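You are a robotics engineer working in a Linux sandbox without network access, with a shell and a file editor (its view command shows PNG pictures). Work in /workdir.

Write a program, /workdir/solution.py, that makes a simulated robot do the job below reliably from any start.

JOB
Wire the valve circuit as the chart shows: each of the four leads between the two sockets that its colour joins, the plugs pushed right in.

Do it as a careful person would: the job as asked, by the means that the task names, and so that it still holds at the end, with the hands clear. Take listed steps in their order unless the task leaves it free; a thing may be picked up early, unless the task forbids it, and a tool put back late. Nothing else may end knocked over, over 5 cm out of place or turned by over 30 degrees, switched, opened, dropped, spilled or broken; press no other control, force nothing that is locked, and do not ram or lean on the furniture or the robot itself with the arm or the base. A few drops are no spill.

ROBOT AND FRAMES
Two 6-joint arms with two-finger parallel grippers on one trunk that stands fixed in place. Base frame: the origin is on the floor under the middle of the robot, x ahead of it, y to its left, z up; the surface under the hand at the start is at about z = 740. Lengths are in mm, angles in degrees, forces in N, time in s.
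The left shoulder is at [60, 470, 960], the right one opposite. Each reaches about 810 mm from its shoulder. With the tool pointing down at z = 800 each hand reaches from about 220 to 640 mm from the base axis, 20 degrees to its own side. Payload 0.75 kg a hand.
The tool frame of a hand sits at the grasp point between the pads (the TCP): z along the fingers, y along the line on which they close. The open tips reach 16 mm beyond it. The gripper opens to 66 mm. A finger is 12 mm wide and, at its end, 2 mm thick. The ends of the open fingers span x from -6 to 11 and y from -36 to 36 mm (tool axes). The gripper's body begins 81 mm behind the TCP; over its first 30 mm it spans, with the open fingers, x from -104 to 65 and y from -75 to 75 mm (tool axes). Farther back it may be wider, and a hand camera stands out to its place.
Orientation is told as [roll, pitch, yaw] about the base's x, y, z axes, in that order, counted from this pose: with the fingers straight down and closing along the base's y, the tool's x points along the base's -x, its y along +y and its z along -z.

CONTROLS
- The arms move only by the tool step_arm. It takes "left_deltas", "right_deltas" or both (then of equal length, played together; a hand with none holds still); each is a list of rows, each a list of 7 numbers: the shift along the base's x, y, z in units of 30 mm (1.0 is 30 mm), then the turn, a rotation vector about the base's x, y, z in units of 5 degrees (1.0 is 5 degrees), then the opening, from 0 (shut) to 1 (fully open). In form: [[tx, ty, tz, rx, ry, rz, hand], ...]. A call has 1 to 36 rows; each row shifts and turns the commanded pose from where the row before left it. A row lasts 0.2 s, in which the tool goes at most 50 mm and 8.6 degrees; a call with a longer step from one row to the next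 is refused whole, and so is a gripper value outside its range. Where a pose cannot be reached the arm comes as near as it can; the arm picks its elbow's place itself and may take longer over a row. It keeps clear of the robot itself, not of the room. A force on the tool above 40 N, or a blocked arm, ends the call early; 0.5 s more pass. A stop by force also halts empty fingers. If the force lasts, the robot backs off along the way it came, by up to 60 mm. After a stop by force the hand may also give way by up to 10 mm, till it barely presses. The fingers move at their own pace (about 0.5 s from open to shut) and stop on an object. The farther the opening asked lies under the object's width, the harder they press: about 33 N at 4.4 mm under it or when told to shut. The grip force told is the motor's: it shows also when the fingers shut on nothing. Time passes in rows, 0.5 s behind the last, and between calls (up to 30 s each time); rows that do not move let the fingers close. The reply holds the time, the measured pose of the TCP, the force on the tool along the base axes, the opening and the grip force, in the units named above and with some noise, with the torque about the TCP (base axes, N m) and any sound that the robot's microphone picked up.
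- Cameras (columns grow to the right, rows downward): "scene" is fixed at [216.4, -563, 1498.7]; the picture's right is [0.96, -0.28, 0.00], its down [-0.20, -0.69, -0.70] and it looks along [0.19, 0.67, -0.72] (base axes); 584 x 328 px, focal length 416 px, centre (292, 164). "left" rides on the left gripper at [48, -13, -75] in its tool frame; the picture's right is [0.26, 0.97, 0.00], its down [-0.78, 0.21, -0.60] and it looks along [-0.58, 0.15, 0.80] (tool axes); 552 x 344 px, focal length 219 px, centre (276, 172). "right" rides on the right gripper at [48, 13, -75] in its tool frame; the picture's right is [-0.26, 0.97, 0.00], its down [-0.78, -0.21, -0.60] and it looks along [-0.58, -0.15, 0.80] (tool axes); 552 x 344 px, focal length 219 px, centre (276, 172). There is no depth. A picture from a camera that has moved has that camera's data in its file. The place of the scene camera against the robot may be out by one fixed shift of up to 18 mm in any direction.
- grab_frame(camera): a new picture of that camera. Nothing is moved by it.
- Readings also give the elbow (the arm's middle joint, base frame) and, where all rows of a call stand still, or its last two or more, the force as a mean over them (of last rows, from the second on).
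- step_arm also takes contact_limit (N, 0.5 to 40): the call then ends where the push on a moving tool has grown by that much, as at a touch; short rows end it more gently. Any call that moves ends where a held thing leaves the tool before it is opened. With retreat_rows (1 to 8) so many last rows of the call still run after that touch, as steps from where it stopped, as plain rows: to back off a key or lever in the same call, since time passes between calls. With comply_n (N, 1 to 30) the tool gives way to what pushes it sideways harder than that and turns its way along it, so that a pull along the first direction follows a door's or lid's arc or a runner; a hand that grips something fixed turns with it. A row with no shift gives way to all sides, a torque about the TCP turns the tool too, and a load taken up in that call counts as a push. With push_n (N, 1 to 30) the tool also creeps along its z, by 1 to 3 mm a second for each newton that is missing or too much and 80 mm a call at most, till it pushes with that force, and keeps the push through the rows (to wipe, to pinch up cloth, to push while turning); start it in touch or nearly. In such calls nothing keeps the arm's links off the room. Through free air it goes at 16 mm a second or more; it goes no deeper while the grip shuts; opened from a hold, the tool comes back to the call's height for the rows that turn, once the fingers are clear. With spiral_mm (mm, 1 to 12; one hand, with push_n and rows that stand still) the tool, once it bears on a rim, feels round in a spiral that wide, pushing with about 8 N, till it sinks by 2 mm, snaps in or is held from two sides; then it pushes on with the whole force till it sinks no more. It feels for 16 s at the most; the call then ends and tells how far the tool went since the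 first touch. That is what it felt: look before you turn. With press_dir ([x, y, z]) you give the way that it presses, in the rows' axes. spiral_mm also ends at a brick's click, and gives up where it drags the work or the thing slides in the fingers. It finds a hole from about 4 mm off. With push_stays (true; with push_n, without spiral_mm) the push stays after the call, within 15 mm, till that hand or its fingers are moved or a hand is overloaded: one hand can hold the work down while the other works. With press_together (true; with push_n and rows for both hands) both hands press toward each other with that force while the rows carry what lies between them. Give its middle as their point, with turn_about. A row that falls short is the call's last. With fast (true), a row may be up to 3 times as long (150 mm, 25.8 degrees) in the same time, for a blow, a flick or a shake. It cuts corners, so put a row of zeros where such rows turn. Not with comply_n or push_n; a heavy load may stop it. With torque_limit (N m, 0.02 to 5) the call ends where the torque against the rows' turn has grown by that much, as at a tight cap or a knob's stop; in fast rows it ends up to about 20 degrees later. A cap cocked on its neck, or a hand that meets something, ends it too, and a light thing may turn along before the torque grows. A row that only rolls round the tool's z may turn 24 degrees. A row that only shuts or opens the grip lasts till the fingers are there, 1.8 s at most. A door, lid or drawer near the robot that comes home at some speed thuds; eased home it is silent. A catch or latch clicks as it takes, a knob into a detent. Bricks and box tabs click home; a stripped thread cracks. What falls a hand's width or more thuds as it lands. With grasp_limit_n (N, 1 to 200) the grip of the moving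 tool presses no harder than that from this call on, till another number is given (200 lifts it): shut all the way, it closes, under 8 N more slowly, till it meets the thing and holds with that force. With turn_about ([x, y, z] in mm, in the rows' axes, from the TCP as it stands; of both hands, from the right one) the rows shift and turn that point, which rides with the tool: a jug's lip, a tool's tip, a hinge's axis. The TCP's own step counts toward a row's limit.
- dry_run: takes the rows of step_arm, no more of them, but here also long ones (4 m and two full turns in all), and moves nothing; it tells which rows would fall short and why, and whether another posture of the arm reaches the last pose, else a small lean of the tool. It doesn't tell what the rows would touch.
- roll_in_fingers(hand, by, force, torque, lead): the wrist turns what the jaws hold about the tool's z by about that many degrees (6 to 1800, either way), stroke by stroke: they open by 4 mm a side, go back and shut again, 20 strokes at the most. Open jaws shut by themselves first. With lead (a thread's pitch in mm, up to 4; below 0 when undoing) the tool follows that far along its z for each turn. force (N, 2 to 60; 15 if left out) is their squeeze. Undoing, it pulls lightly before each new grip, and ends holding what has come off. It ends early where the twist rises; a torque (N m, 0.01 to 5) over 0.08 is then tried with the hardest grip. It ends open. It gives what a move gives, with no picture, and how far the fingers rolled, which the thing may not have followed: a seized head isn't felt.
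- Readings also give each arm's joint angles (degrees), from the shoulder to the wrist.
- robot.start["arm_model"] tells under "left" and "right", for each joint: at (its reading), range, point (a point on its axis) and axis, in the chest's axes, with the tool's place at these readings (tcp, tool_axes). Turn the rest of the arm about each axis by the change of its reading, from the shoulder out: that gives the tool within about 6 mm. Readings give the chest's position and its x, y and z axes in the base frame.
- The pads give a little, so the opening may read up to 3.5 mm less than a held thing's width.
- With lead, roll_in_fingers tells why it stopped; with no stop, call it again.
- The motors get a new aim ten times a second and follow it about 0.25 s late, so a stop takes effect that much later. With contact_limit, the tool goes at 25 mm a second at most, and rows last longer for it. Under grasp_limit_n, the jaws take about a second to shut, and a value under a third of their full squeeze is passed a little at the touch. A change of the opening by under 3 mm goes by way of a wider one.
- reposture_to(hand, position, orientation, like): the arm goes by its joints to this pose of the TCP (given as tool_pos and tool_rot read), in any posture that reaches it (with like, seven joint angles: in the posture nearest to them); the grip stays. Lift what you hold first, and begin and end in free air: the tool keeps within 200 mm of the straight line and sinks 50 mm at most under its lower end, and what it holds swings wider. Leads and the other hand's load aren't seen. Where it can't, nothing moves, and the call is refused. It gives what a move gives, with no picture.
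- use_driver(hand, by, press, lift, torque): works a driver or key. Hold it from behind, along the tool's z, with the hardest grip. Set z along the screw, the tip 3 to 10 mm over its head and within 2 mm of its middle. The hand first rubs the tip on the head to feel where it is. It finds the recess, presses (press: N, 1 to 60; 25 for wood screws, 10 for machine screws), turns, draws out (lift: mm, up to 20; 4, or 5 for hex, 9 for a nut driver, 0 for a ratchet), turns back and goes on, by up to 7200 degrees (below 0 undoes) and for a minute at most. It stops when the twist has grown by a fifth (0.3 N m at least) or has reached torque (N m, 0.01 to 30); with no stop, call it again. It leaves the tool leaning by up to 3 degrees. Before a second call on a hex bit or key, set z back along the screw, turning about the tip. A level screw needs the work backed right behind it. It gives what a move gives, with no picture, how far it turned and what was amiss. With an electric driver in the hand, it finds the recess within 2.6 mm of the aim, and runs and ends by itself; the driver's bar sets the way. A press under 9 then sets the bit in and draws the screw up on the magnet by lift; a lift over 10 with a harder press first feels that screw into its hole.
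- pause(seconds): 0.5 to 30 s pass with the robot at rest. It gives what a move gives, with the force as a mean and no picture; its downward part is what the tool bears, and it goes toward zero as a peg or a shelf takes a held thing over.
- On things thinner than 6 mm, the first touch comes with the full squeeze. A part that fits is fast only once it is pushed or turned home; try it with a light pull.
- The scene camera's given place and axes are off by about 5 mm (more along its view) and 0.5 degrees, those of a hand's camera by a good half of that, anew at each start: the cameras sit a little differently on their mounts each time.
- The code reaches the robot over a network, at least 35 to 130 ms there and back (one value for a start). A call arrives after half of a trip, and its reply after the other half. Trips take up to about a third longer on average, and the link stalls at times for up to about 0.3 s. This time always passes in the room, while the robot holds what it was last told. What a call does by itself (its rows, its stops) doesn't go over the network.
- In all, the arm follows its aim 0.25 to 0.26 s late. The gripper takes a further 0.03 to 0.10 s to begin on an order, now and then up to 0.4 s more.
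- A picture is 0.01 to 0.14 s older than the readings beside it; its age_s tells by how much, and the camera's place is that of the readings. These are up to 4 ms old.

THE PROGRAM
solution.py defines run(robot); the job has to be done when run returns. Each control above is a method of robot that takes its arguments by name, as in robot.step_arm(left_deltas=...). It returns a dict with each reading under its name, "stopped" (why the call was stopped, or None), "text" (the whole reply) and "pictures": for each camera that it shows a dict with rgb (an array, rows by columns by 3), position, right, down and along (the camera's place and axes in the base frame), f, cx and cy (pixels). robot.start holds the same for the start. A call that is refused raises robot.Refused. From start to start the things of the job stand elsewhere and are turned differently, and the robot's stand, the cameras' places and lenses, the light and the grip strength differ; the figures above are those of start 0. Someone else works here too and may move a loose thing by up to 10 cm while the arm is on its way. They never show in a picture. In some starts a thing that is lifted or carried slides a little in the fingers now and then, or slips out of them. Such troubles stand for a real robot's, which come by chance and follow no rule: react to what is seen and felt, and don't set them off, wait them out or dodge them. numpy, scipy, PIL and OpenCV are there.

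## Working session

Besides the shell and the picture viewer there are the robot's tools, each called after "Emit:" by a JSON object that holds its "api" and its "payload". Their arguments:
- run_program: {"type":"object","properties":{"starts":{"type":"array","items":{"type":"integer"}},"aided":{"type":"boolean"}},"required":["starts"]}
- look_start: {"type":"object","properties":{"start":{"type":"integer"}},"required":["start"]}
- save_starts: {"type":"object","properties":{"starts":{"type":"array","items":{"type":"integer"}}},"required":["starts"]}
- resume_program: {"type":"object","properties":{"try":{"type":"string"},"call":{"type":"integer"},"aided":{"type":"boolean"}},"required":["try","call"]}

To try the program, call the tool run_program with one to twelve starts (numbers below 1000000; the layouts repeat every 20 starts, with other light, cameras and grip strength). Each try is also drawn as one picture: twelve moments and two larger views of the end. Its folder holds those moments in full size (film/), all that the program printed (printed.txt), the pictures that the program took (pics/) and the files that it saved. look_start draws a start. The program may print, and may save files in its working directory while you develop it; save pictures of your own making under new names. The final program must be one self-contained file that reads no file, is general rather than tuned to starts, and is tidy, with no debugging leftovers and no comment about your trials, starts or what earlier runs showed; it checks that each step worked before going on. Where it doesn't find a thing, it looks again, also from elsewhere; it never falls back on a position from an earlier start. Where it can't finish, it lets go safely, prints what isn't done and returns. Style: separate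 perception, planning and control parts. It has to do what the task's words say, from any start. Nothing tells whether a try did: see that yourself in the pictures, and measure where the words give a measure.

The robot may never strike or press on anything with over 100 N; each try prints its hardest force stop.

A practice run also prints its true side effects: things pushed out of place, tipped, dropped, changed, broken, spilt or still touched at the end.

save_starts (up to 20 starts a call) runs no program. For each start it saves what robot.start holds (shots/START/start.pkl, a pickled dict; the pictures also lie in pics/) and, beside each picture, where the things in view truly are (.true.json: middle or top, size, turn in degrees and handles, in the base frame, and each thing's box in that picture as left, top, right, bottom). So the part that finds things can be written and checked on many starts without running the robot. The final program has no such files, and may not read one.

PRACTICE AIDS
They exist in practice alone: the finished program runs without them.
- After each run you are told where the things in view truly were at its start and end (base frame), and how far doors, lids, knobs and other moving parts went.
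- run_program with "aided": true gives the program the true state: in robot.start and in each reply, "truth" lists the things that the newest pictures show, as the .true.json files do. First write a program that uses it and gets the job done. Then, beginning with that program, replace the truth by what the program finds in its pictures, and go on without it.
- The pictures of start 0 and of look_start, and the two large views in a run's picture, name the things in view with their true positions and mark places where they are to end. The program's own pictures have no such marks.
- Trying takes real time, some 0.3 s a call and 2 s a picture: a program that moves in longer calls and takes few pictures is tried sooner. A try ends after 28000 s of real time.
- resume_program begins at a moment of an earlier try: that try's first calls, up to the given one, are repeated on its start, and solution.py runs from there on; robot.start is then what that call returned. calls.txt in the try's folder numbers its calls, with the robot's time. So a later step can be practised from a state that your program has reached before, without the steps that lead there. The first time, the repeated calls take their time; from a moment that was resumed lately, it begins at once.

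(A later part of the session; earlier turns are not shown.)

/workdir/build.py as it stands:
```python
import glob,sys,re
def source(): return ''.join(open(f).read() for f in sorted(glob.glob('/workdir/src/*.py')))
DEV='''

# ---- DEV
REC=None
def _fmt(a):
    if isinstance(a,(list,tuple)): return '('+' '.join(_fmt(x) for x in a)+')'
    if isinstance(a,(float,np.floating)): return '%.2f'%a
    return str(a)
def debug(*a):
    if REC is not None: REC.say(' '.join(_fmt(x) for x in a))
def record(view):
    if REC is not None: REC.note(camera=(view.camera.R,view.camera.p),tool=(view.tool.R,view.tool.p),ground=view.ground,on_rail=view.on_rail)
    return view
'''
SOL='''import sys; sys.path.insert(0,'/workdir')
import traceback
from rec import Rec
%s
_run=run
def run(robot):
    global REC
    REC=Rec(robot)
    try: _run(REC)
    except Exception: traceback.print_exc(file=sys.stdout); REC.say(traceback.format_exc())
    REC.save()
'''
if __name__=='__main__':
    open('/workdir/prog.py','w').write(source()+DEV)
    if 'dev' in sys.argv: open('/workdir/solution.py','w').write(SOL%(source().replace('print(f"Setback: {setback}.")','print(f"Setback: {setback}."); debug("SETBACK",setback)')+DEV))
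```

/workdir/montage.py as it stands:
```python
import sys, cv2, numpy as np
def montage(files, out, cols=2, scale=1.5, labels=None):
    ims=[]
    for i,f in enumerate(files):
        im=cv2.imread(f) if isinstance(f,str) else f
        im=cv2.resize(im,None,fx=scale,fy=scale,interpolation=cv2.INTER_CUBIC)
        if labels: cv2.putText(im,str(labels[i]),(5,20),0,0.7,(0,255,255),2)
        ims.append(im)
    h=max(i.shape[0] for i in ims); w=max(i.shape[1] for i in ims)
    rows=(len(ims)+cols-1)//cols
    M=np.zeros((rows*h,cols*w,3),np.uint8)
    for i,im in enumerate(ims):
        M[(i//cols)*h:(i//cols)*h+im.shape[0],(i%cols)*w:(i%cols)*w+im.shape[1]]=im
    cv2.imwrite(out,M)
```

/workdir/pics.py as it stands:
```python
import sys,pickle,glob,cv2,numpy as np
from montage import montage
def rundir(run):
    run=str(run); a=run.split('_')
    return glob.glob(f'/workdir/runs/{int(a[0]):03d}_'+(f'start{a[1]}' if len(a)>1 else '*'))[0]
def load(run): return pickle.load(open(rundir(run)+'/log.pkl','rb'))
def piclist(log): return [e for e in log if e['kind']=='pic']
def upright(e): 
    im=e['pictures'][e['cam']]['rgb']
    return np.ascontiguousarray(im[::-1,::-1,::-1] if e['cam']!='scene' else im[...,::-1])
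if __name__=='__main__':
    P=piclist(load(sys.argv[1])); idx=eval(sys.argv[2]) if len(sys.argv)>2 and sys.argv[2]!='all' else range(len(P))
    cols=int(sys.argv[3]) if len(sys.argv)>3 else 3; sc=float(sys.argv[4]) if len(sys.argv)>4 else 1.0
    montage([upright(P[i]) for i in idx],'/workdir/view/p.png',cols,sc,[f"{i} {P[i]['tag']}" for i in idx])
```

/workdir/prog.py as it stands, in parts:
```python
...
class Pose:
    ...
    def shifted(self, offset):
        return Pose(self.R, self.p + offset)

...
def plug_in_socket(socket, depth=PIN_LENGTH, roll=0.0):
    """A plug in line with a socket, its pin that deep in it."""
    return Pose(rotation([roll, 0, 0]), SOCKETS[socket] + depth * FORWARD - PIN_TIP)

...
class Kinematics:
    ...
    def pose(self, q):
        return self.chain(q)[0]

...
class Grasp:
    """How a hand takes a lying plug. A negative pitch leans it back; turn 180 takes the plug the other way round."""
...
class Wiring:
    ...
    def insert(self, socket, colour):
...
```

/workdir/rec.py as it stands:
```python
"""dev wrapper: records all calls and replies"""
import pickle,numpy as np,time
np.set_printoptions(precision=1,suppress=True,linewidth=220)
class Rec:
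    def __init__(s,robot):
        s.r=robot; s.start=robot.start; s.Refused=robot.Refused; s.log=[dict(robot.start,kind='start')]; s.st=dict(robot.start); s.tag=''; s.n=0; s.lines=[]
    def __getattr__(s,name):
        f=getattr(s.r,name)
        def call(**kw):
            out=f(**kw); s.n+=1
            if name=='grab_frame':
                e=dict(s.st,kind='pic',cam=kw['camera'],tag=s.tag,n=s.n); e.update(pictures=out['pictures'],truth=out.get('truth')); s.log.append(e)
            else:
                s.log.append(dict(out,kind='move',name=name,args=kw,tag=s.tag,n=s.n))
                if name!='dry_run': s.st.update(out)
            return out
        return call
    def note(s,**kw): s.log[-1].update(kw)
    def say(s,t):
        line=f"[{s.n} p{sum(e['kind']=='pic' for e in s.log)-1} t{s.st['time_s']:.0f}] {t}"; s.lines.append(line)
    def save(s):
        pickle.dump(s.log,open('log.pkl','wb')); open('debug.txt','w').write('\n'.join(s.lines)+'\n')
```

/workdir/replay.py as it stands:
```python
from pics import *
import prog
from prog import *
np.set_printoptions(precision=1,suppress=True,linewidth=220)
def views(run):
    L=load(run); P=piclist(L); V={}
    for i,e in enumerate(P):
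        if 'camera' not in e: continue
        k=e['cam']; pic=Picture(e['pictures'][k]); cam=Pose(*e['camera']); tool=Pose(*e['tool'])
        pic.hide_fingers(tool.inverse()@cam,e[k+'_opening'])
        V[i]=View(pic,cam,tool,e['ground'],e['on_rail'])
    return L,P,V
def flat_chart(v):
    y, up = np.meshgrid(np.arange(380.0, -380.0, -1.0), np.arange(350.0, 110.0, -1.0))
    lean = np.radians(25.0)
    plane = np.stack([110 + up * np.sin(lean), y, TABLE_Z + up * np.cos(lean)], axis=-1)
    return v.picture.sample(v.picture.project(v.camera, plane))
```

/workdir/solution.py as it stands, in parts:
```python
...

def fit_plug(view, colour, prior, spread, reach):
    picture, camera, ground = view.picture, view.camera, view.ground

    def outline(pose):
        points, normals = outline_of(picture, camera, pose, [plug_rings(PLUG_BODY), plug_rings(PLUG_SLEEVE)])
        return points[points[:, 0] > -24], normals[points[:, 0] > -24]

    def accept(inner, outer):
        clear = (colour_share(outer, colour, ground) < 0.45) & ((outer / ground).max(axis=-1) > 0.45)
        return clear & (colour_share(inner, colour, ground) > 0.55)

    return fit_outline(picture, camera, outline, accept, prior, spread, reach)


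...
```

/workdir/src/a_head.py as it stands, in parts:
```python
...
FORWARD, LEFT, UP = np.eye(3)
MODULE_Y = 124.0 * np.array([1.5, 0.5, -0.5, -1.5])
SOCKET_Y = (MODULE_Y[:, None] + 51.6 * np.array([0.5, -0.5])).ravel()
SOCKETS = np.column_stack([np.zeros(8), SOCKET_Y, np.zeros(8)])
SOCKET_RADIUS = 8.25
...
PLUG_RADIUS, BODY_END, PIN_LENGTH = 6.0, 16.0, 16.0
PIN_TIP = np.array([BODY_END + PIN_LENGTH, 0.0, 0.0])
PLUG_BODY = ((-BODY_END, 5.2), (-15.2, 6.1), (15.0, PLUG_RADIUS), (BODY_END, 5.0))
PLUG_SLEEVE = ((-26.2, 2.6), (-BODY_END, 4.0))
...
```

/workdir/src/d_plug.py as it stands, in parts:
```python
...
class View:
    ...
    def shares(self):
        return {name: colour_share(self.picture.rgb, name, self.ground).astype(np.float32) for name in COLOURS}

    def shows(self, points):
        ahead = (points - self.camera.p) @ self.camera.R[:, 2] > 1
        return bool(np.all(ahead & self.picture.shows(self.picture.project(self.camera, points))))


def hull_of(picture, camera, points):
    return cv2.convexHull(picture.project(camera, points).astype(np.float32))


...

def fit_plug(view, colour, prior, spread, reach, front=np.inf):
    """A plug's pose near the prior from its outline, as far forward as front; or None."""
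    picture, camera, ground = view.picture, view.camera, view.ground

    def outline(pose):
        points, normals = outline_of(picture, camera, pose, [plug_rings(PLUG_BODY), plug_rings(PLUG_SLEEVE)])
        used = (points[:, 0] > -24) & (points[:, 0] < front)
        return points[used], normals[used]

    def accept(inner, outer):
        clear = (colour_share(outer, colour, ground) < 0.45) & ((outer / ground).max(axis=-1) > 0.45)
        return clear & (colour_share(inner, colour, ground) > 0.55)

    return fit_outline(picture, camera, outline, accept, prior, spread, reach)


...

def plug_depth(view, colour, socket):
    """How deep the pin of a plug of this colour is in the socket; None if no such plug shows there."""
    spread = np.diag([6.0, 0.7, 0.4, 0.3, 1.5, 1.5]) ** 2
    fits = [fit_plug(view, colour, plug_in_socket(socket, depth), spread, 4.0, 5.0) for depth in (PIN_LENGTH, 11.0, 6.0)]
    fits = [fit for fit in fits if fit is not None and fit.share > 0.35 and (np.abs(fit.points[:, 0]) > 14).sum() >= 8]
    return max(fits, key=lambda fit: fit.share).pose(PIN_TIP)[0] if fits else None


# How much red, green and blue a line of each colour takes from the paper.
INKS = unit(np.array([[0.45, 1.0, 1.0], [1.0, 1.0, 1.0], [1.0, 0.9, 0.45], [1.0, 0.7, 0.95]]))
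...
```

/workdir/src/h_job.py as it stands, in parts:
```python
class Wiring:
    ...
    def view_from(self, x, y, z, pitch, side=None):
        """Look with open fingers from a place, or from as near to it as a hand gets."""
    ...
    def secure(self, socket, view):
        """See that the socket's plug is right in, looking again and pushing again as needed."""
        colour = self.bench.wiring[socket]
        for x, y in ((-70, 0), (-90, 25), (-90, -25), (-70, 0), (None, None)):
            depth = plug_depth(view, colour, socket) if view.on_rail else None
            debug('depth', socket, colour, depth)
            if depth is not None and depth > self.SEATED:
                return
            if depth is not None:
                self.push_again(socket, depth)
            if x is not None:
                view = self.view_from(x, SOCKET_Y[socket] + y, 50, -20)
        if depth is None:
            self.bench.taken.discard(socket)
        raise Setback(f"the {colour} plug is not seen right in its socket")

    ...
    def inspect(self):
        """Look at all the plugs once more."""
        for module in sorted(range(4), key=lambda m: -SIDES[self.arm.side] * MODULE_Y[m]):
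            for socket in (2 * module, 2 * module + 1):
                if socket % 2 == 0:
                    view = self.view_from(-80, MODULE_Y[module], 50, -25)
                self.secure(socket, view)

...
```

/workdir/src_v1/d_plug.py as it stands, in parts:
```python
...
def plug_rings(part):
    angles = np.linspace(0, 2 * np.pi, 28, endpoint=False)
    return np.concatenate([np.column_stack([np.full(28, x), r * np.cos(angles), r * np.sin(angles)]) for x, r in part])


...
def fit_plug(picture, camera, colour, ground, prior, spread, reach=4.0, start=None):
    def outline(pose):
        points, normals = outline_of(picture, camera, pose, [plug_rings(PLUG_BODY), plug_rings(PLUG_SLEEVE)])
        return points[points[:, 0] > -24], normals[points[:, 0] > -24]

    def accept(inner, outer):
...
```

View /workdir/view/z.png

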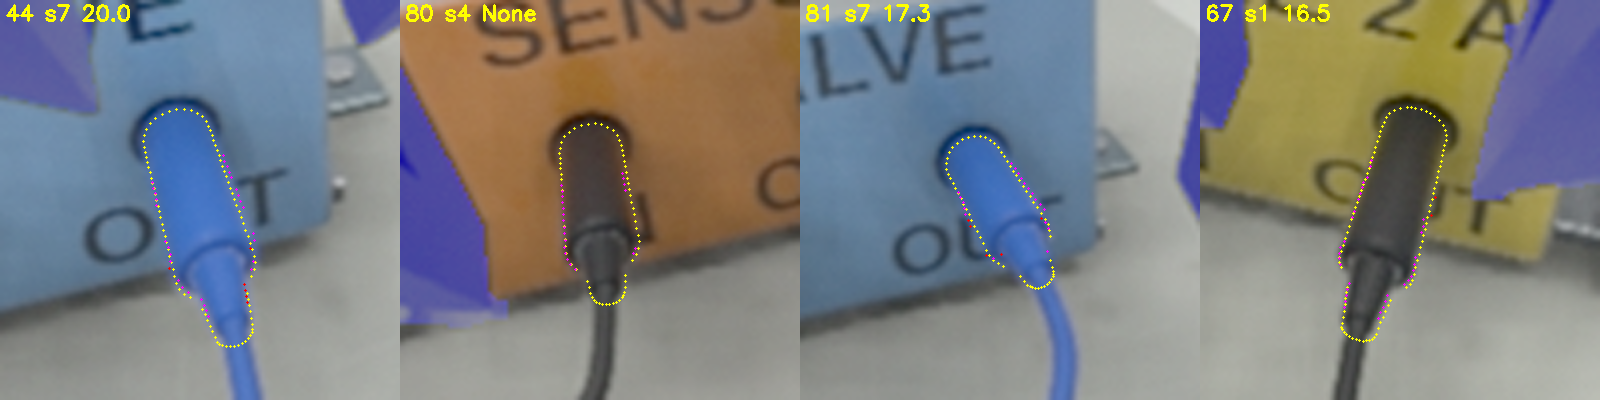

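```bash
cd /workdir && python3 - <<'EOF'
s=open('src/d_plug.py').read()
a=s.index('def plug_depth'); b=s.index('# How much red, green')
s=s[:a]+'''def silhouette(view, *solids):
    """How much of each pixel the convex solids cover, from 0 to 1."""
    cover = np.zeros(np.multiply(view.picture.hidden.shape, 4), np.uint8)
    for solid in solids:
        cv2.fillConvexPoly(cover, np.round(4 * hull_of(view.picture, view.camera, solid) + 1.5).astype(np.int32), 255)
    return cv2.resize(cover, None, fx=0.25, fy=0.25, interpolation=cv2.INTER_AREA) / 255.0


def plug_depth(view, colour, socket):
    """How deep the pin of a plug of this colour is in the socket; None if no such plug shows there."""
    known = 1 - view.picture.hidden
    if colour == "black":
        known = known * (1 - silhouette(view, SOCKETS[socket] + plug_rings([(0.0, SOCKET_RADIUS + 0.7)])))
    gain = known * (2 * view.shares[colour] - 1)
    best = (-np.inf, None, 0.0)
    for depth, aside in itertools.product(np.arange(0.0, PIN_LENGTH + 2.1, 0.5), (-0.5, 0.0, 0.5)):
        plug = plug_in_socket(socket, depth).shifted(aside * LEFT)
        cover = silhouette(view, plug(plug_rings(PLUG_BODY)), plug(plug_rings(PLUG_SLEEVE)))
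        best = max(best, ((cover * gain).sum(), depth, cover.sum()))
    score, depth, area = best
    debug('cover', round(score / max(area, 1), 2))
    return depth if view.shows(plug_in_socket(socket, depth)(np.outer([-26, 0, 16], FORWARD))) and score > 0.35 * area else None


'''+s[b:]
s=s.replace('''def fit_plug(view, colour, prior, spread, reach, front=np.inf):
    """A plug's pose near the prior from its outline, as far forward as front; or None."""
''','''def fit_plug(view, colour, prior, spread, reach):
    """A plug's pose near the prior from its outline, or None."""
''').replace('''        used = (points[:, 0] > -24) & (points[:, 0] < front)
        return points[used], normals[used]
''','''        return points[points[:, 0] > -24], normals[points[:, 0] > -24]
''')
open('src/d_plug.py','w').write(s)
EOF
python3 build.py; python3 - <<'EOF'
import sys,time; sys.path.insert(0,'/workdir')
from replay import *
L,P,V=views(15); prog.debug=lambda *a:print(*a,end=' ')
t=time.time()
for i,s,c in [(67,1,'black'),(78,1,'black'),(58,4,'black'),(80,4,'black'),(78,0,'red'),(79,3,'blue'),(81,6,'green'),(81,7,'blue'),(51,3,'blue'),(11,6,'green'),(32,5,'green'),(38,0,'red'),(44,7,'blue'),(77,2,'red'),(38,1,'black'),(32,4,'black'),(11,7,'blue')]: print(i,s,c,plug_depth(V[i],c,s))
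print(time.time()-t)
EOF
```

```text
cover 0.71 67 1 black 16.0
cover 0.55 78 1 black 8.0
cover 0.65 58 4 black 16.0
cover 0.53 80 4 black 9.0
cover 0.84 78 0 red 17.5
cover 0.77 79 3 blue 18.0
cover 0.74 81 6 green 17.0
cover 0.87 81 7 blue 18.0
cover 0.83 51 3 blue 18.0
cover 0.82 11 6 green 17.5
cover 0.9 32 5 green 17.5
cover 0.92 38 0 red 17.0
cover 0.86 44 7 blue 18.0
cover 0.94 77 2 red 17.0
cover -0.63 38 1 black None
cover -0.65 32 4 black None
cover -0.62 11 7 blue None
4.49186110496521
```

```bash
cd /workdir && python3 - <<'EOF'
s=open('src/d_plug.py').read()
a=s.index('def silhouette'); b=s.index('# How much red, green')
s=s[:a]+'''def plug_depth(view, colour, socket):
    """How deep the pin of a plug of this colour is in the socket; None if no such plug shows there."""
    spread = np.diag([6.0, 0.7, 0.4, 0.3, 1.5, 1.5]) ** 2
    front = 5.0 if colour == "black" else np.inf    # a black plug's front merges with the socket
    fits = [fit_plug(view, colour, plug_in_socket(socket, depth), spread, 4.0, front) for depth in (PIN_LENGTH, 11.0, 6.0)]
    depths = [(fit.share, fit.pose(PIN_TIP)[0]) for fit in fits
              if fit is not None and fit.share > 0.35 and (np.abs(fit.points[:, 0]) > 14).sum() >= 7]
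    return max((pair for pair in depths if pair[1] < PIN_LENGTH + 2.5), default=(0.0, None))[1]


'''+s[b:]
s=s.replace('''def fit_plug(view, colour, prior, spread, reach):
    """A plug's pose near the prior from its outline, or None."""
''','''def fit_plug(view, colour, prior, spread, reach, front=np.inf):
    """A plug's pose near the prior from its outline, as far forward as front; or None."""
''').replace('''        return points[points[:, 0] > -24], normals[points[:, 0] > -24]
''','''        used = (points[:, 0] > -24) & (points[:, 0] < front)
        return points[used], normals[used]
''')
open('src/d_plug.py','w').write(s)
s=open('src/h_job.py').read()
s=s.replace("for x, y in ((-70, 0), (-90, 25), (-90, -25), (-70, 0), (None, None)):","for x, y in ((-45, 0), (-65, 20), (-65, -20), (-45, 0), (None, None)):")
s=s.replace("view = self.view_from(x, SOCKET_Y[socket] + y, 50, -20)","view = self.view_from(x, SOCKET_Y[socket] + y, 55, -15)")
s=s.replace("view = self.view_from(-80, MODULE_Y[module], 50, -25)","view = self.view_from(-45, MODULE_Y[module], 60, -18)")
open('src/h_job.py','w').write(s)
EOF
python3 build.py dev
```

```text
(no output)
```

Emit:
{"api": "run_program", "payload": {"starts": [1,2,3,4]}}

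```text
start 1: the program ran to its end; ended at 393 s after 289 calls; force stops 1, the hardest at 40 N; side effects: none; picture: runs/016_start1/film.png
truly, at the start (base frame, mm): red lead middle [298.0, -89.0, 747.0]; red plug middle [424.0, -49.0, 746.0], turned 108.0 degrees; red plug middle [415.0, -84.0, 746.0], turned 91.0 degrees; black lead middle [375.0, 248.0, 743.0]; black plug middle [499.0, 213.0, 746.0], turned -117.0 degrees; black plug middle [477.0, 170.0, 746.0], turned -117.0 degrees; green lead middle [319.0, -127.0, 744.0]; green plug middle [438.0, -171.0, 746.0], turned -120.0 degrees; green plug middle [416.0, -214.0, 746.0], turned -122.0 degrees; blue lead middle [339.0, 23.0, 743.0]; blue plug middle [460.0, 69.0, 746.0], turned -78.0 degrees; blue plug middle [468.0, 24.0, 746.0], turned -80.0 degrees; end cap middle [330.0, 427.0, 764.0], turned -20.0 degrees; small piston middle [447.0, 429.0, 755.0], turned -90.0 degrees; end cap middle [330.0, 485.0, 764.0], turned -55.0 degrees; cap stand middle [330.0, 485.0, 752.0], turned -90.0 degrees
truly, at the end (base frame, mm): red lead middle [419.0, 112.0, 768.0]; red plug middle [512.0, 89.0, 780.0], turned 90.0 degrees; red plug middle [512.0, 213.0, 780.0], turned 90.0 degrees; black lead middle [419.0, 70.0, 766.0]; black plug middle [512.0, -36.0, 780.0], turned -90.0 degrees; black plug middle [512.0, 161.0, 780.0], turned -90.0 degrees; green lead middle [410.0, -77.0, 771.0]; green plug middle [512.0, -89.0, 780.0], turned -89.0 degrees; blue lead middle [403.0, -80.0, 759.0]; blue plug middle [512.0, 36.0, 780.0], turned -90.0 degrees
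Setback: the left arm was stopped: stopped in row 13 (left hand): the force on the tool passed its limit at 40 N (the readings are from after the stop); the commanded pose is now the measured one.
Setback: the red plug is no longer under the hand.
Setback: the fingers do not close on the red plug alone.
All eight plugs are right in.

start 2: the program ran to its end; ended at 352 s after 259 calls; force stops 0; side effects: none; picture: runs/016_start2/film.png
truly, at the start (base frame, mm): red lead middle [362.0, -90.0, 743.0]; red plug middle [474.0, -26.0, 746.0], turned -71.0 degrees; red plug middle [490.0, -71.0, 746.0], turned -71.0 degrees; black lead middle [418.0, 340.0, 743.0]; black plug middle [540.0, 381.0, 746.0], turned -82.0 degrees; black plug middle [547.0, 333.0, 746.0], turned -82.0 degrees; green lead middle [302.0, -184.0, 743.0]; green plug middle [416.0, -122.0, 746.0], turned -72.0 degrees; green plug middle [431.0, -168.0, 746.0], turned -72.0 degrees; blue lead middle [365.0, 162.0, 743.0]; blue plug middle [483.0, 110.0, 746.0], turned -125.0 degrees; blue plug middle [456.0, 70.0, 746.0], turned -125.0 degrees; end cap middle [330.0, 477.0, 764.0], turned -20.0 degrees; small piston middle [447.0, 479.0, 755.0], turned -90.0 degrees; end cap middle [330.0, 535.0, 764.0], turned -55.0 degrees; cap stand middle [330.0, 535.0, 752.0], turned -90.0 degrees
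truly, at the end (base frame, mm): red lead middle [416.0, 148.0, 764.0]; red plug middle [512.0, 263.0, 780.0], turned -90.0 degrees; red plug middle [512.0, 138.0, 780.0], turned -90.0 degrees; black lead middle [415.0, 105.0, 762.0]; black plug middle [512.0, 211.0, 780.0], turned -90.0 degrees; black plug middle [512.0, 14.0, 780.0], turned -90.0 degrees; green lead middle [396.0, -77.0, 759.0]; green plug middle [513.0, -111.0, 780.0], turned -90.0 degrees; green plug middle [512.0, -39.0, 780.0], turned -90.0 degrees; blue lead middle [438.0, -8.0, 770.0]; blue plug middle [512.0, -163.0, 780.0], turned -91.0 degrees; blue plug middle [512.0, 86.0, 780.0], turned -90.0 degrees; coil spring middle [493.0, 479.0, 752.0], turned 50.0 degrees; small parts tray middle [470.0, 525.0, 744.0], turned -90.0 degrees
All eight plugs are right in.

start 3: the program ran to its end; ended at 452 s after 324 calls; force stops 0; side effects: none; picture: runs/016_start3/film.png
truly, at the start (base frame, mm): red lead middle [360.0, -72.0, 743.0]; red plug middle [476.0, -15.0, 746.0], turned -74.0 degrees; red plug middle [488.0, -61.0, 746.0], turned -74.0 degrees; black lead middle [273.0, 251.0, 743.0]; black plug middle [402.0, 241.0, 746.0], turned -105.0 degrees; black plug middle [389.0, 195.0, 746.0], turned -105.0 degrees; green lead middle [319.0, -204.0, 743.0]; green plug middle [446.0, -228.0, 746.0], turned -111.0 degrees; green plug middle [429.0, -272.0, 746.0], turned -111.0 degrees; blue lead middle [341.0, 155.0, 743.0]; blue plug middle [469.0, 173.0, 746.0], turned -93.0 degrees; blue plug middle [467.0, 125.0, 746.0], turned -93.0 degrees; end cap middle [330.0, 427.0, 764.0], turned -20.0 degrees; small piston middle [447.0, 429.0, 755.0],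 turned -90.0 degrees
truly, at the end (base frame, mm): red lead middle [426.0, 90.0, 768.0]; red plug middle [512.0, 213.0, 780.0], turned -89.0 degrees; red plug middle [512.0, 88.0, 780.0], turned -90.0 degrees; black lead middle [418.0, 64.0, 761.0]; black plug middle [512.0, -37.0, 780.0], turned -90.0 degrees; black plug middle [512.0, 161.0, 780.0], turned -90.0 degrees; green lead middle [396.0, -127.0, 760.0]; green plug middle [512.0, -162.0, 780.0], turned -90.0 degrees; green plug middle [512.0, -89.0, 780.0], turned -89.0 degrees; blue lead middle [410.0, -70.0, 761.0]; blue plug middle [511.0, 36.0, 780.0], turned -90.0 degrees; blue plug middle [512.0, -213.0, 780.0], turned -91.0 degrees; end cap middle [330.0, 427.0, 764.0], turned -20.0 degrees; end cap middle [330.0, 485.0, 764.0], turned -55.0 degrees; cap stand middle [330.0, 485.0, 752.0], turned -90.0 degrees; end cap middle [330.0, 543.0, 764.0], turned -90.0 degrees
Setback: the right arm was stopped: stopped in row 8 (right hand): the arm was blocked; the commanded pose is now the measured one.
All eight plugs are right in.

start 4: the program ran to its end; ended at 416 s after 349 calls; force stops 0; side effects: none; picture: runs/016_start4/film.png
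truly, at the start (base frame, mm): red lead middle [268.0, -24.0, 744.0]; red plug middle [400.0, -45.0, 747.0], turned -102.0 degrees; red plug middle [376.0, -85.0, 746.0], turned -108.0 degrees; black lead middle [398.0, 237.0, 743.0]; black plug middle [496.0, 321.0, 746.0], turned -60.0 degrees; black plug middle [520.0, 279.0, 746.0], turned -60.0 degrees; green lead middle [266.0, -270.0, 743.0]; green plug middle [366.0, -188.0, 746.0], turned -61.0 degrees; green plug middle [389.0, -230.0, 746.0], turned -61.0 degrees; blue lead middle [289.0, 9.0, 744.0]; blue plug middle [401.0, 72.0, 746.0], turned -72.0 degrees; blue plug middle [417.0, 27.0, 746.0], turned -70.0 degrees; end cap middle [330.0, 427.0, 764.0], turned -20.0 degrees; small piston middle [447.0, 429.0, 755.0], turned -90.0 degrees; wiring chart middle [734.0, 19.0, 893.0], turned -96.0 degrees
truly, at the end (base frame, mm): red lead middle [400.0, 114.0, 764.0]; red plug middle [512.0, 213.0, 780.0], turned -90.0 degrees; red plug middle [512.0, 88.0, 780.0], turned -89.0 degrees; black lead middle [425.0, 65.0, 777.0]; black plug middle [511.0, 161.0, 780.0], turned -89.0 degrees; black plug middle [512.0, -37.0, 780.0], turned -90.0 degrees; green lead middle [396.0, -125.0, 760.0]; green plug middle [512.0, -162.0, 780.0], turned -90.0 degrees; green plug middle [512.0, -89.0, 780.0], turned -89.0 degrees; blue lead middle [375.0, 82.0, 753.0]; blue plug middle [477.0, 108.0, 747.0], turned -66.0 degrees; blue plug middle [512.0, 37.0, 780.0], turned -90.0 degrees; small piston middle [447.0, 429.0, 755.0], turned -90.0 degrees; large piston middle [447.0, 475.0, 755.0], turned -90.0 degrees; coil spring middle [493.0, 429.0, 752.0], turned 50.0 degrees; small parts tray middle [470.0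, 475.0, 744.0], turned -90.0 degrees
Setback: the blue plug is not seen right in its socket.
Setback: the fingers do not get down beside the blue plug.
Setback: the left arm was stopped: stopped in row 9 (left hand): the arm was blocked; the commanded pose is now the measured one.
Not done: sockets [7]
```

```bash
cd /workdir; cat > dbg.sh <<'EOF'
#!/bin/bash
# usage: dbg.sh RUN START [pattern]
f=$(ls -d runs/$(printf %03d $1)_start$2)/debug.txt
grep -E "${3:-STEP|SETBACK|MISS|SLID|depth|Trace|Error}" $f | sed "s/Grasp(side=//; s/pitch=//; s/roll=//; s/turn=//" | cut -c1-${4:-170}
EOF
chmod +x dbg.sh; ./dbg.sh 16 4
```

```text
[14 p5 t22] STEP green [-160.5 -188.5] 29 'right', -12.0, 0.0, 0.0) 6 0.00 None
[25 p9 t35] SLID
[39 p11 t52] depth 6 green 16.99
[39 p11 t52] STEP red [-126.6  -44.1] -12 'left', -20.0, 0.0, 0.0) 0 1.10 None
[66 p17 t90] depth 0 red 16.90
[66 p17 t90] STEP black [-30.6 316.3] 30 'left', -12.0, 0.0, 0.0) 1 0.00 None
[92 p23 t122] depth 1 black 16.91
[92 p23 t122] STEP black [-48.8 253.5] 37 'left', -20.0, 0.0, 0.0) 4 2.30 None
[103 p27 t138] SLID
[119 p29 t158] depth 4 black 16.65
[119 p29 t158] STEP blue [-102.3   27.5] 4 'left', -20.0, 0.0, 0.0) 3 0.70 None
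[130 p33 t175] SLID
[132 p34 t176] SLID
[139 p34 t185] MISS
[159 p36 t211] depth 3 blue None
[161 p37 t212] depth 3 blue None
[163 p38 t214] depth 3 blue None
[165 p39 t216] depth 3 blue None
[167 p40 t217] depth 3 blue None
[167 p40 t217] SETBACK the blue plug is not seen right in its socket
[167 p40 t217] STEP blue [-38.1  28. ] 10 'left', -20.0, -10.0, 0.0) 3 1.60 None
[186 p45 t239] MISS
[203 p47 t262] depth 3 blue 16.77
[203 p47 t262] STEP red [-148.4  -84.4] -18 'left', -20.0, -10.0, 0.0) 2 1.70 None
[205 p48 t265] STEP red [-154.4  -81.6] -80 'left', -20.0, 0.0, 0.0) 2 1.00 None
[216 p52 t280] SLID
[231 p54 t299] depth 2 red 17.24
[231 p54 t299] STEP green [-107.9 -251.8] -28 'right', -12.0, 0.0, 0.0) 5 0.20 None
[257 p60 t334] depth 5 green 16.68
[257 p60 t334] STEP blue [-54.9 124.7] -11 'left', -12.0, 0.0, 0.0) 7 3.80 [-200.     0.   -33.5]
[269 p64 t352] SETBACK the fingers do not get down beside the blue plug
[269 p64 t352] STEP blue [-52.4 126.1] -11 'left', -12.0, 10.0, 0.0) 7 4.60 [-200.     0.   -33.5]
[280 p67 t367] SETBACK the left arm was stopped: stopped in row 9 (left hand): the arm was blocked; the commanded pose is now the measured one
```

View /workdir/runs/016_start4/film.png

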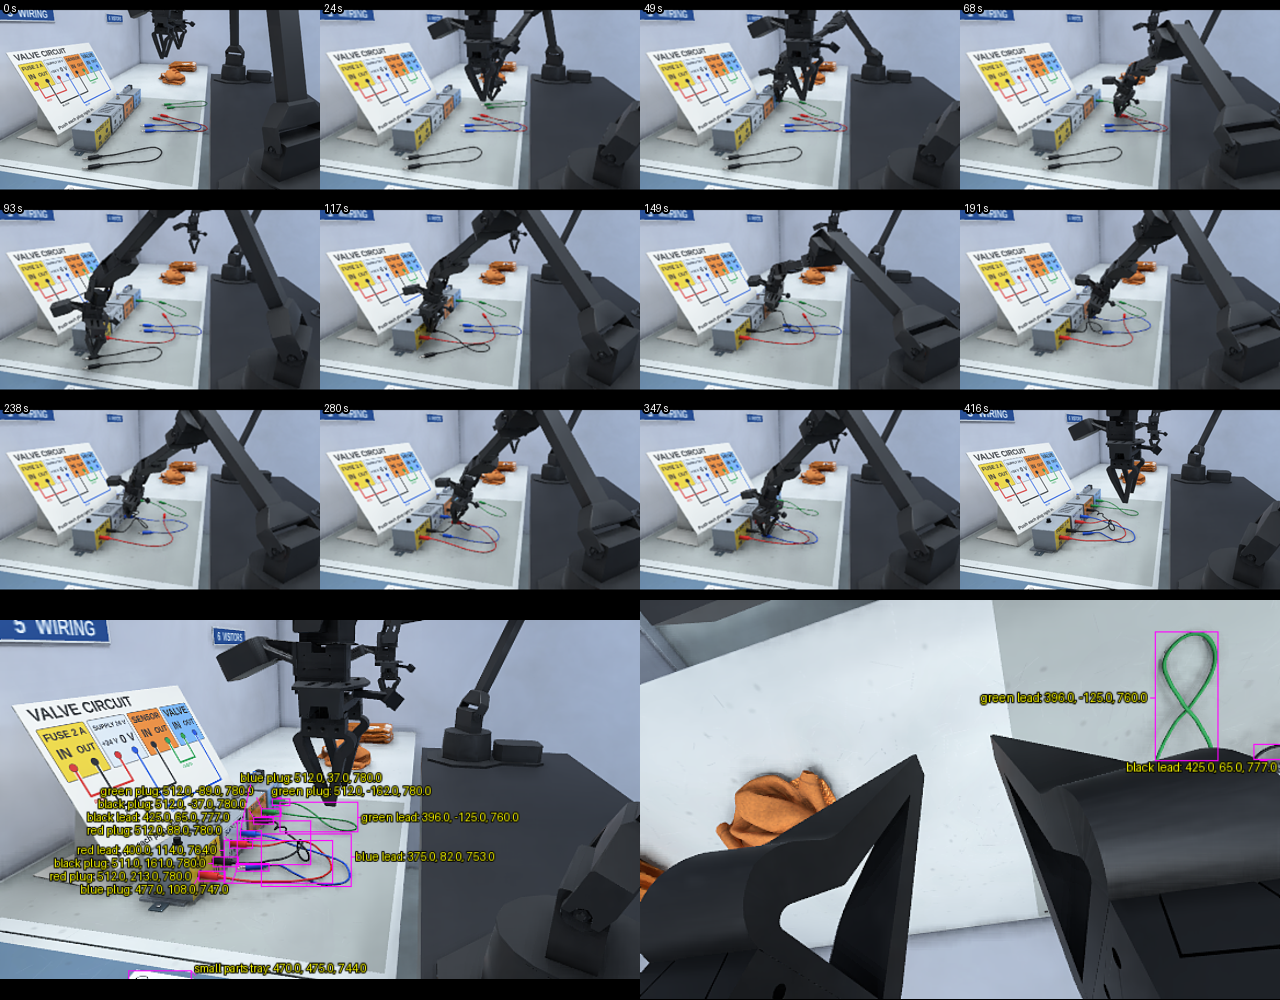

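```bash
cd /workdir && awk -F'[][ ]' '$2>=119 && $2<=203' runs/016_start4/debug.txt | grep -v '\] look' | cut -c1-150;  awk -F'[][ ]' '$2>=257' runs/016_start4/debug.txt | grep -v '\] look' | cut -c1-150 | head -30; python3 pics.py 16_4 "[32,33,34,35,36,62,63,64,66]" 3 1.0
```

```text
[119 p29 t158] seen ((blue [-102.   28.] 4 0.44))
[119 p29 t158] depth 4 black 16.65
[119 p29 t158] STEP blue [-102.3   27.5] 4 Grasp(side='left', pitch=-20.0, roll=0.0, turn=0.0) 3 0.70 None
[121 p30 t160] seen ((blue [-105.   27.] 4 0.91) (blue [-122.   69.] 9 0.72))
[124 p31 t164] down 13 [ 1.9 -0.4 14.9 -0.2 -0.2 -0. ]
[125 p31 t165] down -4 [ 1.8 -1.   0.8 -0.4 -0.3 -0.1]
[126 p32 t165] tips 0.84 None
[127 p32 t171] shut 12.50
[130 p33 t175] held [ 1.5 -0.8 -0.5  0.   0.4  0.2] 0.43
[130 p33 t175] SLID
[132 p34 t176] held [ 1.2 -0.8  1.1 -0.   9.3 -0.1] 0.44
[132 p34 t176] SLID
[133 p34 t178] steer -14 [-19.1  -5.4   0.7]
[134 p34 t180] steer -8 [-9.2 -2.5  0.7]
[135 p34 t181] steer -4 [-5.7 -2.3  0.2]
[136 p34 t182] steer -3 [-4.1 -1.3 -1. ]
[137 p34 t183] steer -2 [-3.3 -1.4 -0.2]
[138 p34 t184] touch [-0.2 -1.   0.5]
[139 p34 t185] press 6 [ 0.6 -1.7  0.7]
[139 p34 t185] MISS
[143 p35 t189] held [-0.1 -0.8  0.5 -0.   0.1 -0.1] 0.35
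[144 p35 t190] steer -14 [-13.2  -0.6  -0.1]
[145 p35 t192] steer -8 [-9.3 -0.9 -0.6]
[146 p35 t193] steer -4 [-6.1 -1.8 -0.6]
[147 p35 t194] steer -3 [-4.5 -2.  -0.1]
[148 p35 t195] steer -2 [-3.4 -1.1  0.1]
[149 p35 t196] touch [ 0.4 -1.4 -0.3]
[150 p35 t197] press 6 [ 1.5 -2.1 -0.4]
[151 p35 t199] press 10 [ 3.4 -2.2  1.1]
[152 p35 t201] press 13 [ 5.7 -4.  -0.7]
[153 p35 t202] press 16 [ 6.8 -4.9 -3. ]
[154 p35 t204] press 19 [ 8.4 -5.  -5.7]
[155 p35 t205] press 22 [10.5 -4.9 -8.4]
[159 p36 t211] seen ((blue [-38.  28.] 10 0.80))
[159 p36 t211] depth 3 blue None
[161 p37 t212] depth 3 blue None
[163 p38 t214] depth 3 blue None
[165 p39 t216] depth 3 blue None
[167 p40 t217] depth 3 blue None
[167 p40 t217] SETBACK the blue plug is not seen right in its socket
[167 p40 t217] STEP blue [-38.1  28. ] 10 Grasp(side='left', pitch=-20.0, roll=-10.0, turn=0.0) 3 1.60 None
[169 p41 t219] seen ((blue [-38.  28.] 10 0.91))
[172 p42 t222] down 13 [ 0.6 -0.3 13.6 -0.1 -0.1  0. ]
[173 p42 t224] down -4 [-0.4 -2.5  0.1 -0.3 -0.3 -0.2]
[174 p43 t224] tips 0.10 ([ 1.5  0.2 -0.1  0.1 -0.1  0.2] 0.49)
[175 p43 t226] shut 11.70
[178 p44 t230] held [ 0.8 -0.6 -0.3  0.1  0.6  0.6] 0.41
[180 p45 t231] held [ 0.8 -0.4 -0.1  0.  -0.1  0.1] 0.32
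[181 p45 t232] steer -14 [-15.1  -2.3  -0.7]
[182 p45 t234] steer -8 [-7.9 -0.8 -0.2]
[183 p45 t234] steer -4 [-4.1  0.1 -0.6]
[184 p45 t236] touch [ 1.3 -1.2  0.6]
[185 p45 t238] press 6 [ 2.  -1.3  0.4]
[186 p45 t239] press 10 [ 2.3 -1.3  0.2]
[186 p45 t239] MISS
[190 p46 t243] held [ 0.8 -0.5 -0.2  0.  -1.9  0.2] 0.33
[191 p46 t245] steer -14 [-15.2  -0.   -0.7]
[192 p46 t246] steer -8 [-8.9 -0.2 -0.4]
[193 p46 t247] steer -4 [-3.9  0.4 -0.2]
[194 p46 t248] touch [ 1.7 -0.8  0.5]
[195 p46 t250] press 6 [ 6.1  0.9 -1.3]
[196 p46 t252] press 10 [14.2  0.3 -1.7]
[197 p46 t254] press 13 [17.8  0.4 -1.4]
[198 p46 t255] press 16 [18.7  0.3 -1.2]
[199 p46 t257] press 19 [18.9  0.2 -1.3]
[203 p47 t262] seen ()
[203 p47 t262] depth 3 blue 16.77
[203 p47 t262] STEP red [-148.4  -84.4] -18 Grasp(side='left', pitch=-20.0, roll=-10.0, turn=0.0) 2 1.70 None
[257 p60 t334] seen ()
[257 p60 t334] depth 5 green 16.68
[257 p60 t334] STEP blue [-54.9 124.7] -11 Grasp(side='left', pitch=-12.0, roll=0.0, turn=0.0) 7 3.80 [-200.     0.   -33.5]
[260 p61 t342] seen ((blue [-55. 124.] -11 0.79))
[263 p62 t346] down 13 [ 0.9 -1.2 14.5 -0.3 -0.1 -0.1]
[264 p62 t347] down -4 [ 3.  -2.2  5.4 -0.5 -0.7 -0.3]
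[265 p63 t347] tips 5.43 ([ 0.6  1.1 -0.  -0.  -0.   0.8] 0.56)
[269 p64 t352] seen ((blue [-52. 126.] -11 0.75))
[269 p64 t352] SETBACK the fingers do not get down beside the blue plug
[269 p64 t352] STEP blue [-52.4 126.1] -11 Grasp(side='left', pitch=-12.0, roll=10.0, turn=0.0) 7 4.60 [-200.     0.   -33.5]
[271 p65 t354] seen ((blue [-52. 126.] -11 0.77))
[274 p66 t357] down 13 [-0.4  1.  11.8  0.2  0.2  0.1]
[275 p66 t358] down -4 [ 0.4 -0.1 -0.2 -0.  -0.2  0.2]
[276 p67 t358] tips -0.38 ([-0.1  0.  -0.1 -0.  -0.   0. ] 0.40)
[277 p67 t360] shut 11.60
[280 p67 t367] SETBACK the left arm was stopped: stopped in row 9 (left hand): the arm was blocked; the commanded pose is now the measured one
[282 p68 t369] seen ((blue [-51. 106.] 24 0.62))
[284 p69 t370] seen ((blue [-51. 106.] 24 0.64))
[286 p70 t371] seen ((blue [-51. 106.] 24 0.63))
[288 p71 t373] seen ((blue [-51. 106.] 24 0.63))
[290 p72 t374] seen ((blue [-51. 106.] 24 0.63))
[292 p73 t375] seen ((blue [-50. 106.] 24 0.62))
[294 p74 t377] seen ((blue [-50. 106.] 24 0.61))
[296 p75 t378] seen ((blue [-51. 106.] 24 0.65))
[298 p76 t379] seen ((blue [-51. 106.] 24 0.60))
[300 p77 t381] seen ((blue [-51. 106.] 24 0.62))
[302 p78 t382] seen ((blue [-51. 106.] 24 0.62))
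[304 p79 t383] seen ((blue [-50. 106.] 24 0.62))
[306 p80 t385] seen ((blue [-51. 106.] 24 0.65))
[308 p81 t386] seen ((blue [-51. 106.] 24 0.64))
```

View /workdir/view/p.png

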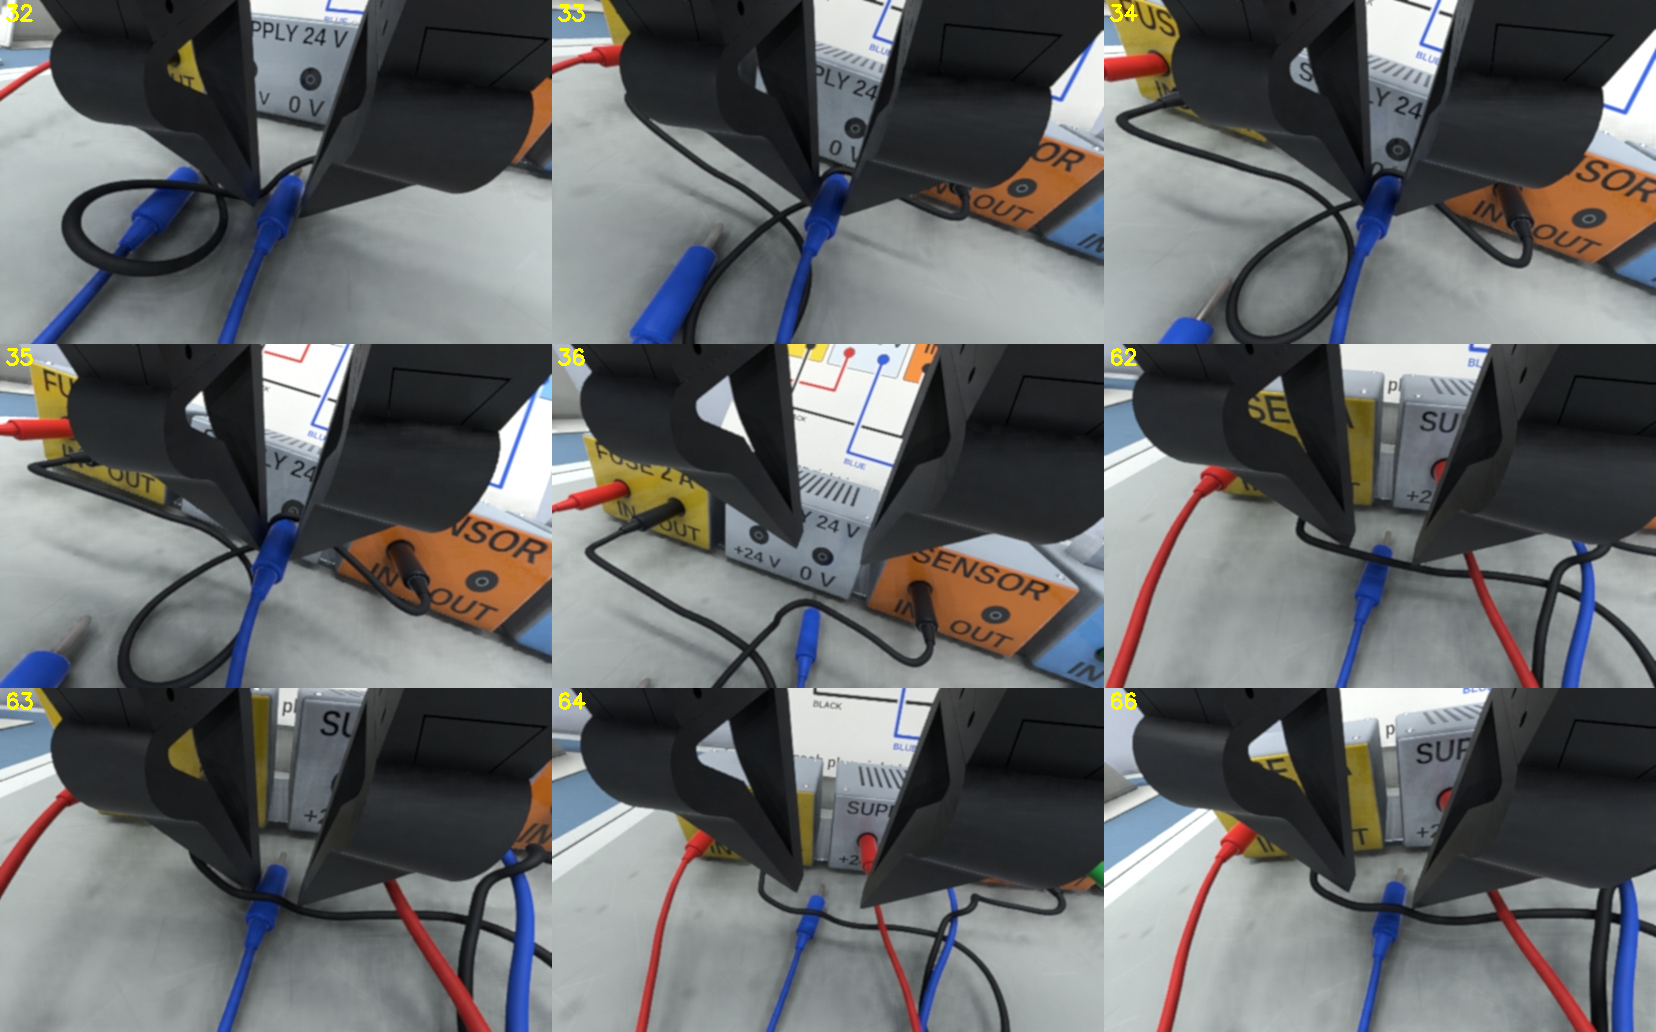

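```bash
cd /workdir && ./dbg.sh 16 1 'STEP|SETBACK|MISS|SLID'; echo; ./dbg.sh 16 3 'STEP|SETBACK|MISS|SLID'; echo; ./dbg.sh 16 2 'STEP|SETBACK|MISS|SLID'
```

```text
[14 p5 t22] STEP black [-49.5 170.2] -27 'left', -12.0, 0.0, 0.0) 1 0.00 None
[42 p11 t60] STEP green [ -88.8 -168.2] -30 'right', -12.0, 0.0, 0.0) 6 0.00 None
[68 p17 t95] STEP green [-110.3 -211.5] -32 'right', -12.0, 0.0, 0.0) 5 0.20 None
[87 p22 t118] MISS
[104 p24 t141] STEP blue [-59.4  22.2] 10 'right', -20.0, 10.0, 0.0) 7 1.70 None
[115 p28 t155] SLID
[131 p30 t174] STEP blue [-64.3  69.4] 12 'left', -20.0, 0.0, 0.0) 3 0.60 None
[134 p31 t181] STEP blue [-72.2  60.9] 56 'left', -20.0, -10.0, 0.0) 3 1.60 None
[160 p37 t216] STEP red [-103.3  -49.2] 18 'left', -20.0, -10.0, 0.0) 2 2.40 None
[186 p43 t249] STEP black [-29.8 212.9] -25 'left', -20.0, 0.0, 0.0) 4 2.20 None
[197 p47 t264] SLID
[212 p49 t284] STEP red [-92.8 -87.5] 4 'right', -12.0, 0.0, 0.0) 0 3.60 [-200.     0.   -33.5]
[215 p50 t292] STEP red [-70.1 -86.9] -21 'left', -28.0, -10.0, 0.0) 0 3.40 None
[233 p54 t322] SETBACK the left arm was stopped: stopped in row 13 (left hand): the force on the tool passed its limit at 40 N (the readings are from after the stop); the
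[233 p54 t322] STEP red [-181.3  -25.4] 1 'left', -12.0, 0.0, 0.0) 0 0.20 None
[241 p57 t330] SETBACK the red plug is no longer under the hand
[241 p57 t330] STEP red [-187.4  -33.5] -4 'left', -12.0, 0.0, 0.0) 0 0.20 None
[253 p61 t343] SETBACK the fingers do not close on the red plug alone
[253 p61 t343] STEP red [-183.7  -46.6] -4 'left', -20.0, 0.0, 0.0) 0 0.50 None
[264 p65 t357] SLID
[266 p66 t359] SLID

[14 p5 t22] STEP green [ -81.4 -224.8] -21 'right', -12.0, 0.0, 0.0) 6 0.00 None
[25 p9 t35] SLID
[42 p11 t56] STEP blue [-58.2 171.8] -3 'left', -20.0, 0.0, 0.0) 3 0.70 None
[54 p15 t74] SLID
[68 p17 t93] STEP blue [-59.4 120.1] 41 'left', -12.0, 0.0, 0.0) 7 3.50 [-200.   -20.   -33.5]
[85 p21 t115] STEP black [-139.7  196.1] -15 'left', -12.0, 0.0, 0.0) 1 0.00 None
[96 p25 t129] SLID
[111 p27 t148] STEP blue [-191.   -10.1] -4 'right', -12.0, 0.0, 0.0) 7 0.00 None
[154 p35 t208] STEP red [-51.8 -16.8] 26 'right', -20.0, 0.0, 0.0) 2 3.80 [-200.   -20.   -33.5]
[173 p39 t242] SETBACK the right arm was stopped: stopped in row 8 (right hand): the arm was blocked; the commanded pose is now the measured one
[173 p39 t242] STEP red [-51.8 -61.2] 8 'right', -12.0, 0.0, 0.0) 2 4.10 [-200.    20.   -33.5]
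[190 p43 t267] STEP green [ -98.3 -272.5] -30 'right', -12.0, 0.0, 0.0) 5 0.20 None
[215 p49 t300] STEP black [-125.6  240.7] -15 'left', -20.0, 0.0, 0.0) 4 2.50 None
[218 p50 t307] STEP black [-108.3  255.1] 26 'left', -20.0, 0.0, 0.0) 4 2.60 None
[229 p54 t322] SLID
[243 p56 t340] STEP red [-135.8   25.3] 32 'left', -12.0, 0.0, 0.0) 0 0.30 None
[285 p64 t394] STEP red [-147.7   -5.3] 15 'left', -20.0, 0.0, 0.0) 2 0.60 None
[289 p66 t399] STEP red [-222.5  156.8] 105 'left', -12.0, 0.0, 0.0) 2 0.20 None
[300 p70 t416] SLID

[14 p5 t22] STEP black [ 19.7 281.4] 9 'left', -12.0, -10.0, 0.0) 1 0.80 None
[17 p6 t30] STEP red [-52.8 -76.5] 19 'left', -20.0, -10.0, 0.0) 0 3.00 None
[28 p10 t47] SLID
[42 p12 t63] STEP black [ 12.4 327.3] 8 'left', -12.0, 0.0, 0.0) 1 0.00 None
[69 p18 t97] STEP black [ 10.2 276.5] 17 'left', -20.0, -10.0, 0.0) 4 2.00 None
[80 p22 t113] SLID
[94 p24 t131] STEP green [-110.8 -172.3] 18 'right', -12.0, 0.0, 0.0) 6 0.20 None
[106 p28 t149] SLID
[121 p30 t167] STEP blue [-70.4  21.4] -35 'left', -12.0, 0.0, 0.0) 3 0.20 None
[133 p34 t186] SLID
[147 p36 t203] STEP blue [-41.7  61. ] -39 'left', -20.0, 0.0, 0.0) 7 3.90 [-200.   -80.   -33.5]
[164 p40 t226] STEP red [-53.  -81.9] -63 'left', -20.0, 10.0, 0.0) 2 2.20 None
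[192 p46 t261] STEP green [ -96.5 -217.5] 17 'right', -20.0, 0.0, 0.0) 5 0.80 None
[195 p47 t268] STEP green [ -75.6 -228.3] -2 'right', -20.0, 0.0, 0.0) 5 0.80 None
[222 p53 t302] STEP blue [-196.5  -84.8] -43 'right', -12.0, 0.0, 0.0) 7 0.00 None
[224 p54 t304] STEP blue [-186.4  -70.5] -66 'right', -12.0, 0.0, 0.0) 7 0.40 None
[235 p58 t318] SLID
```

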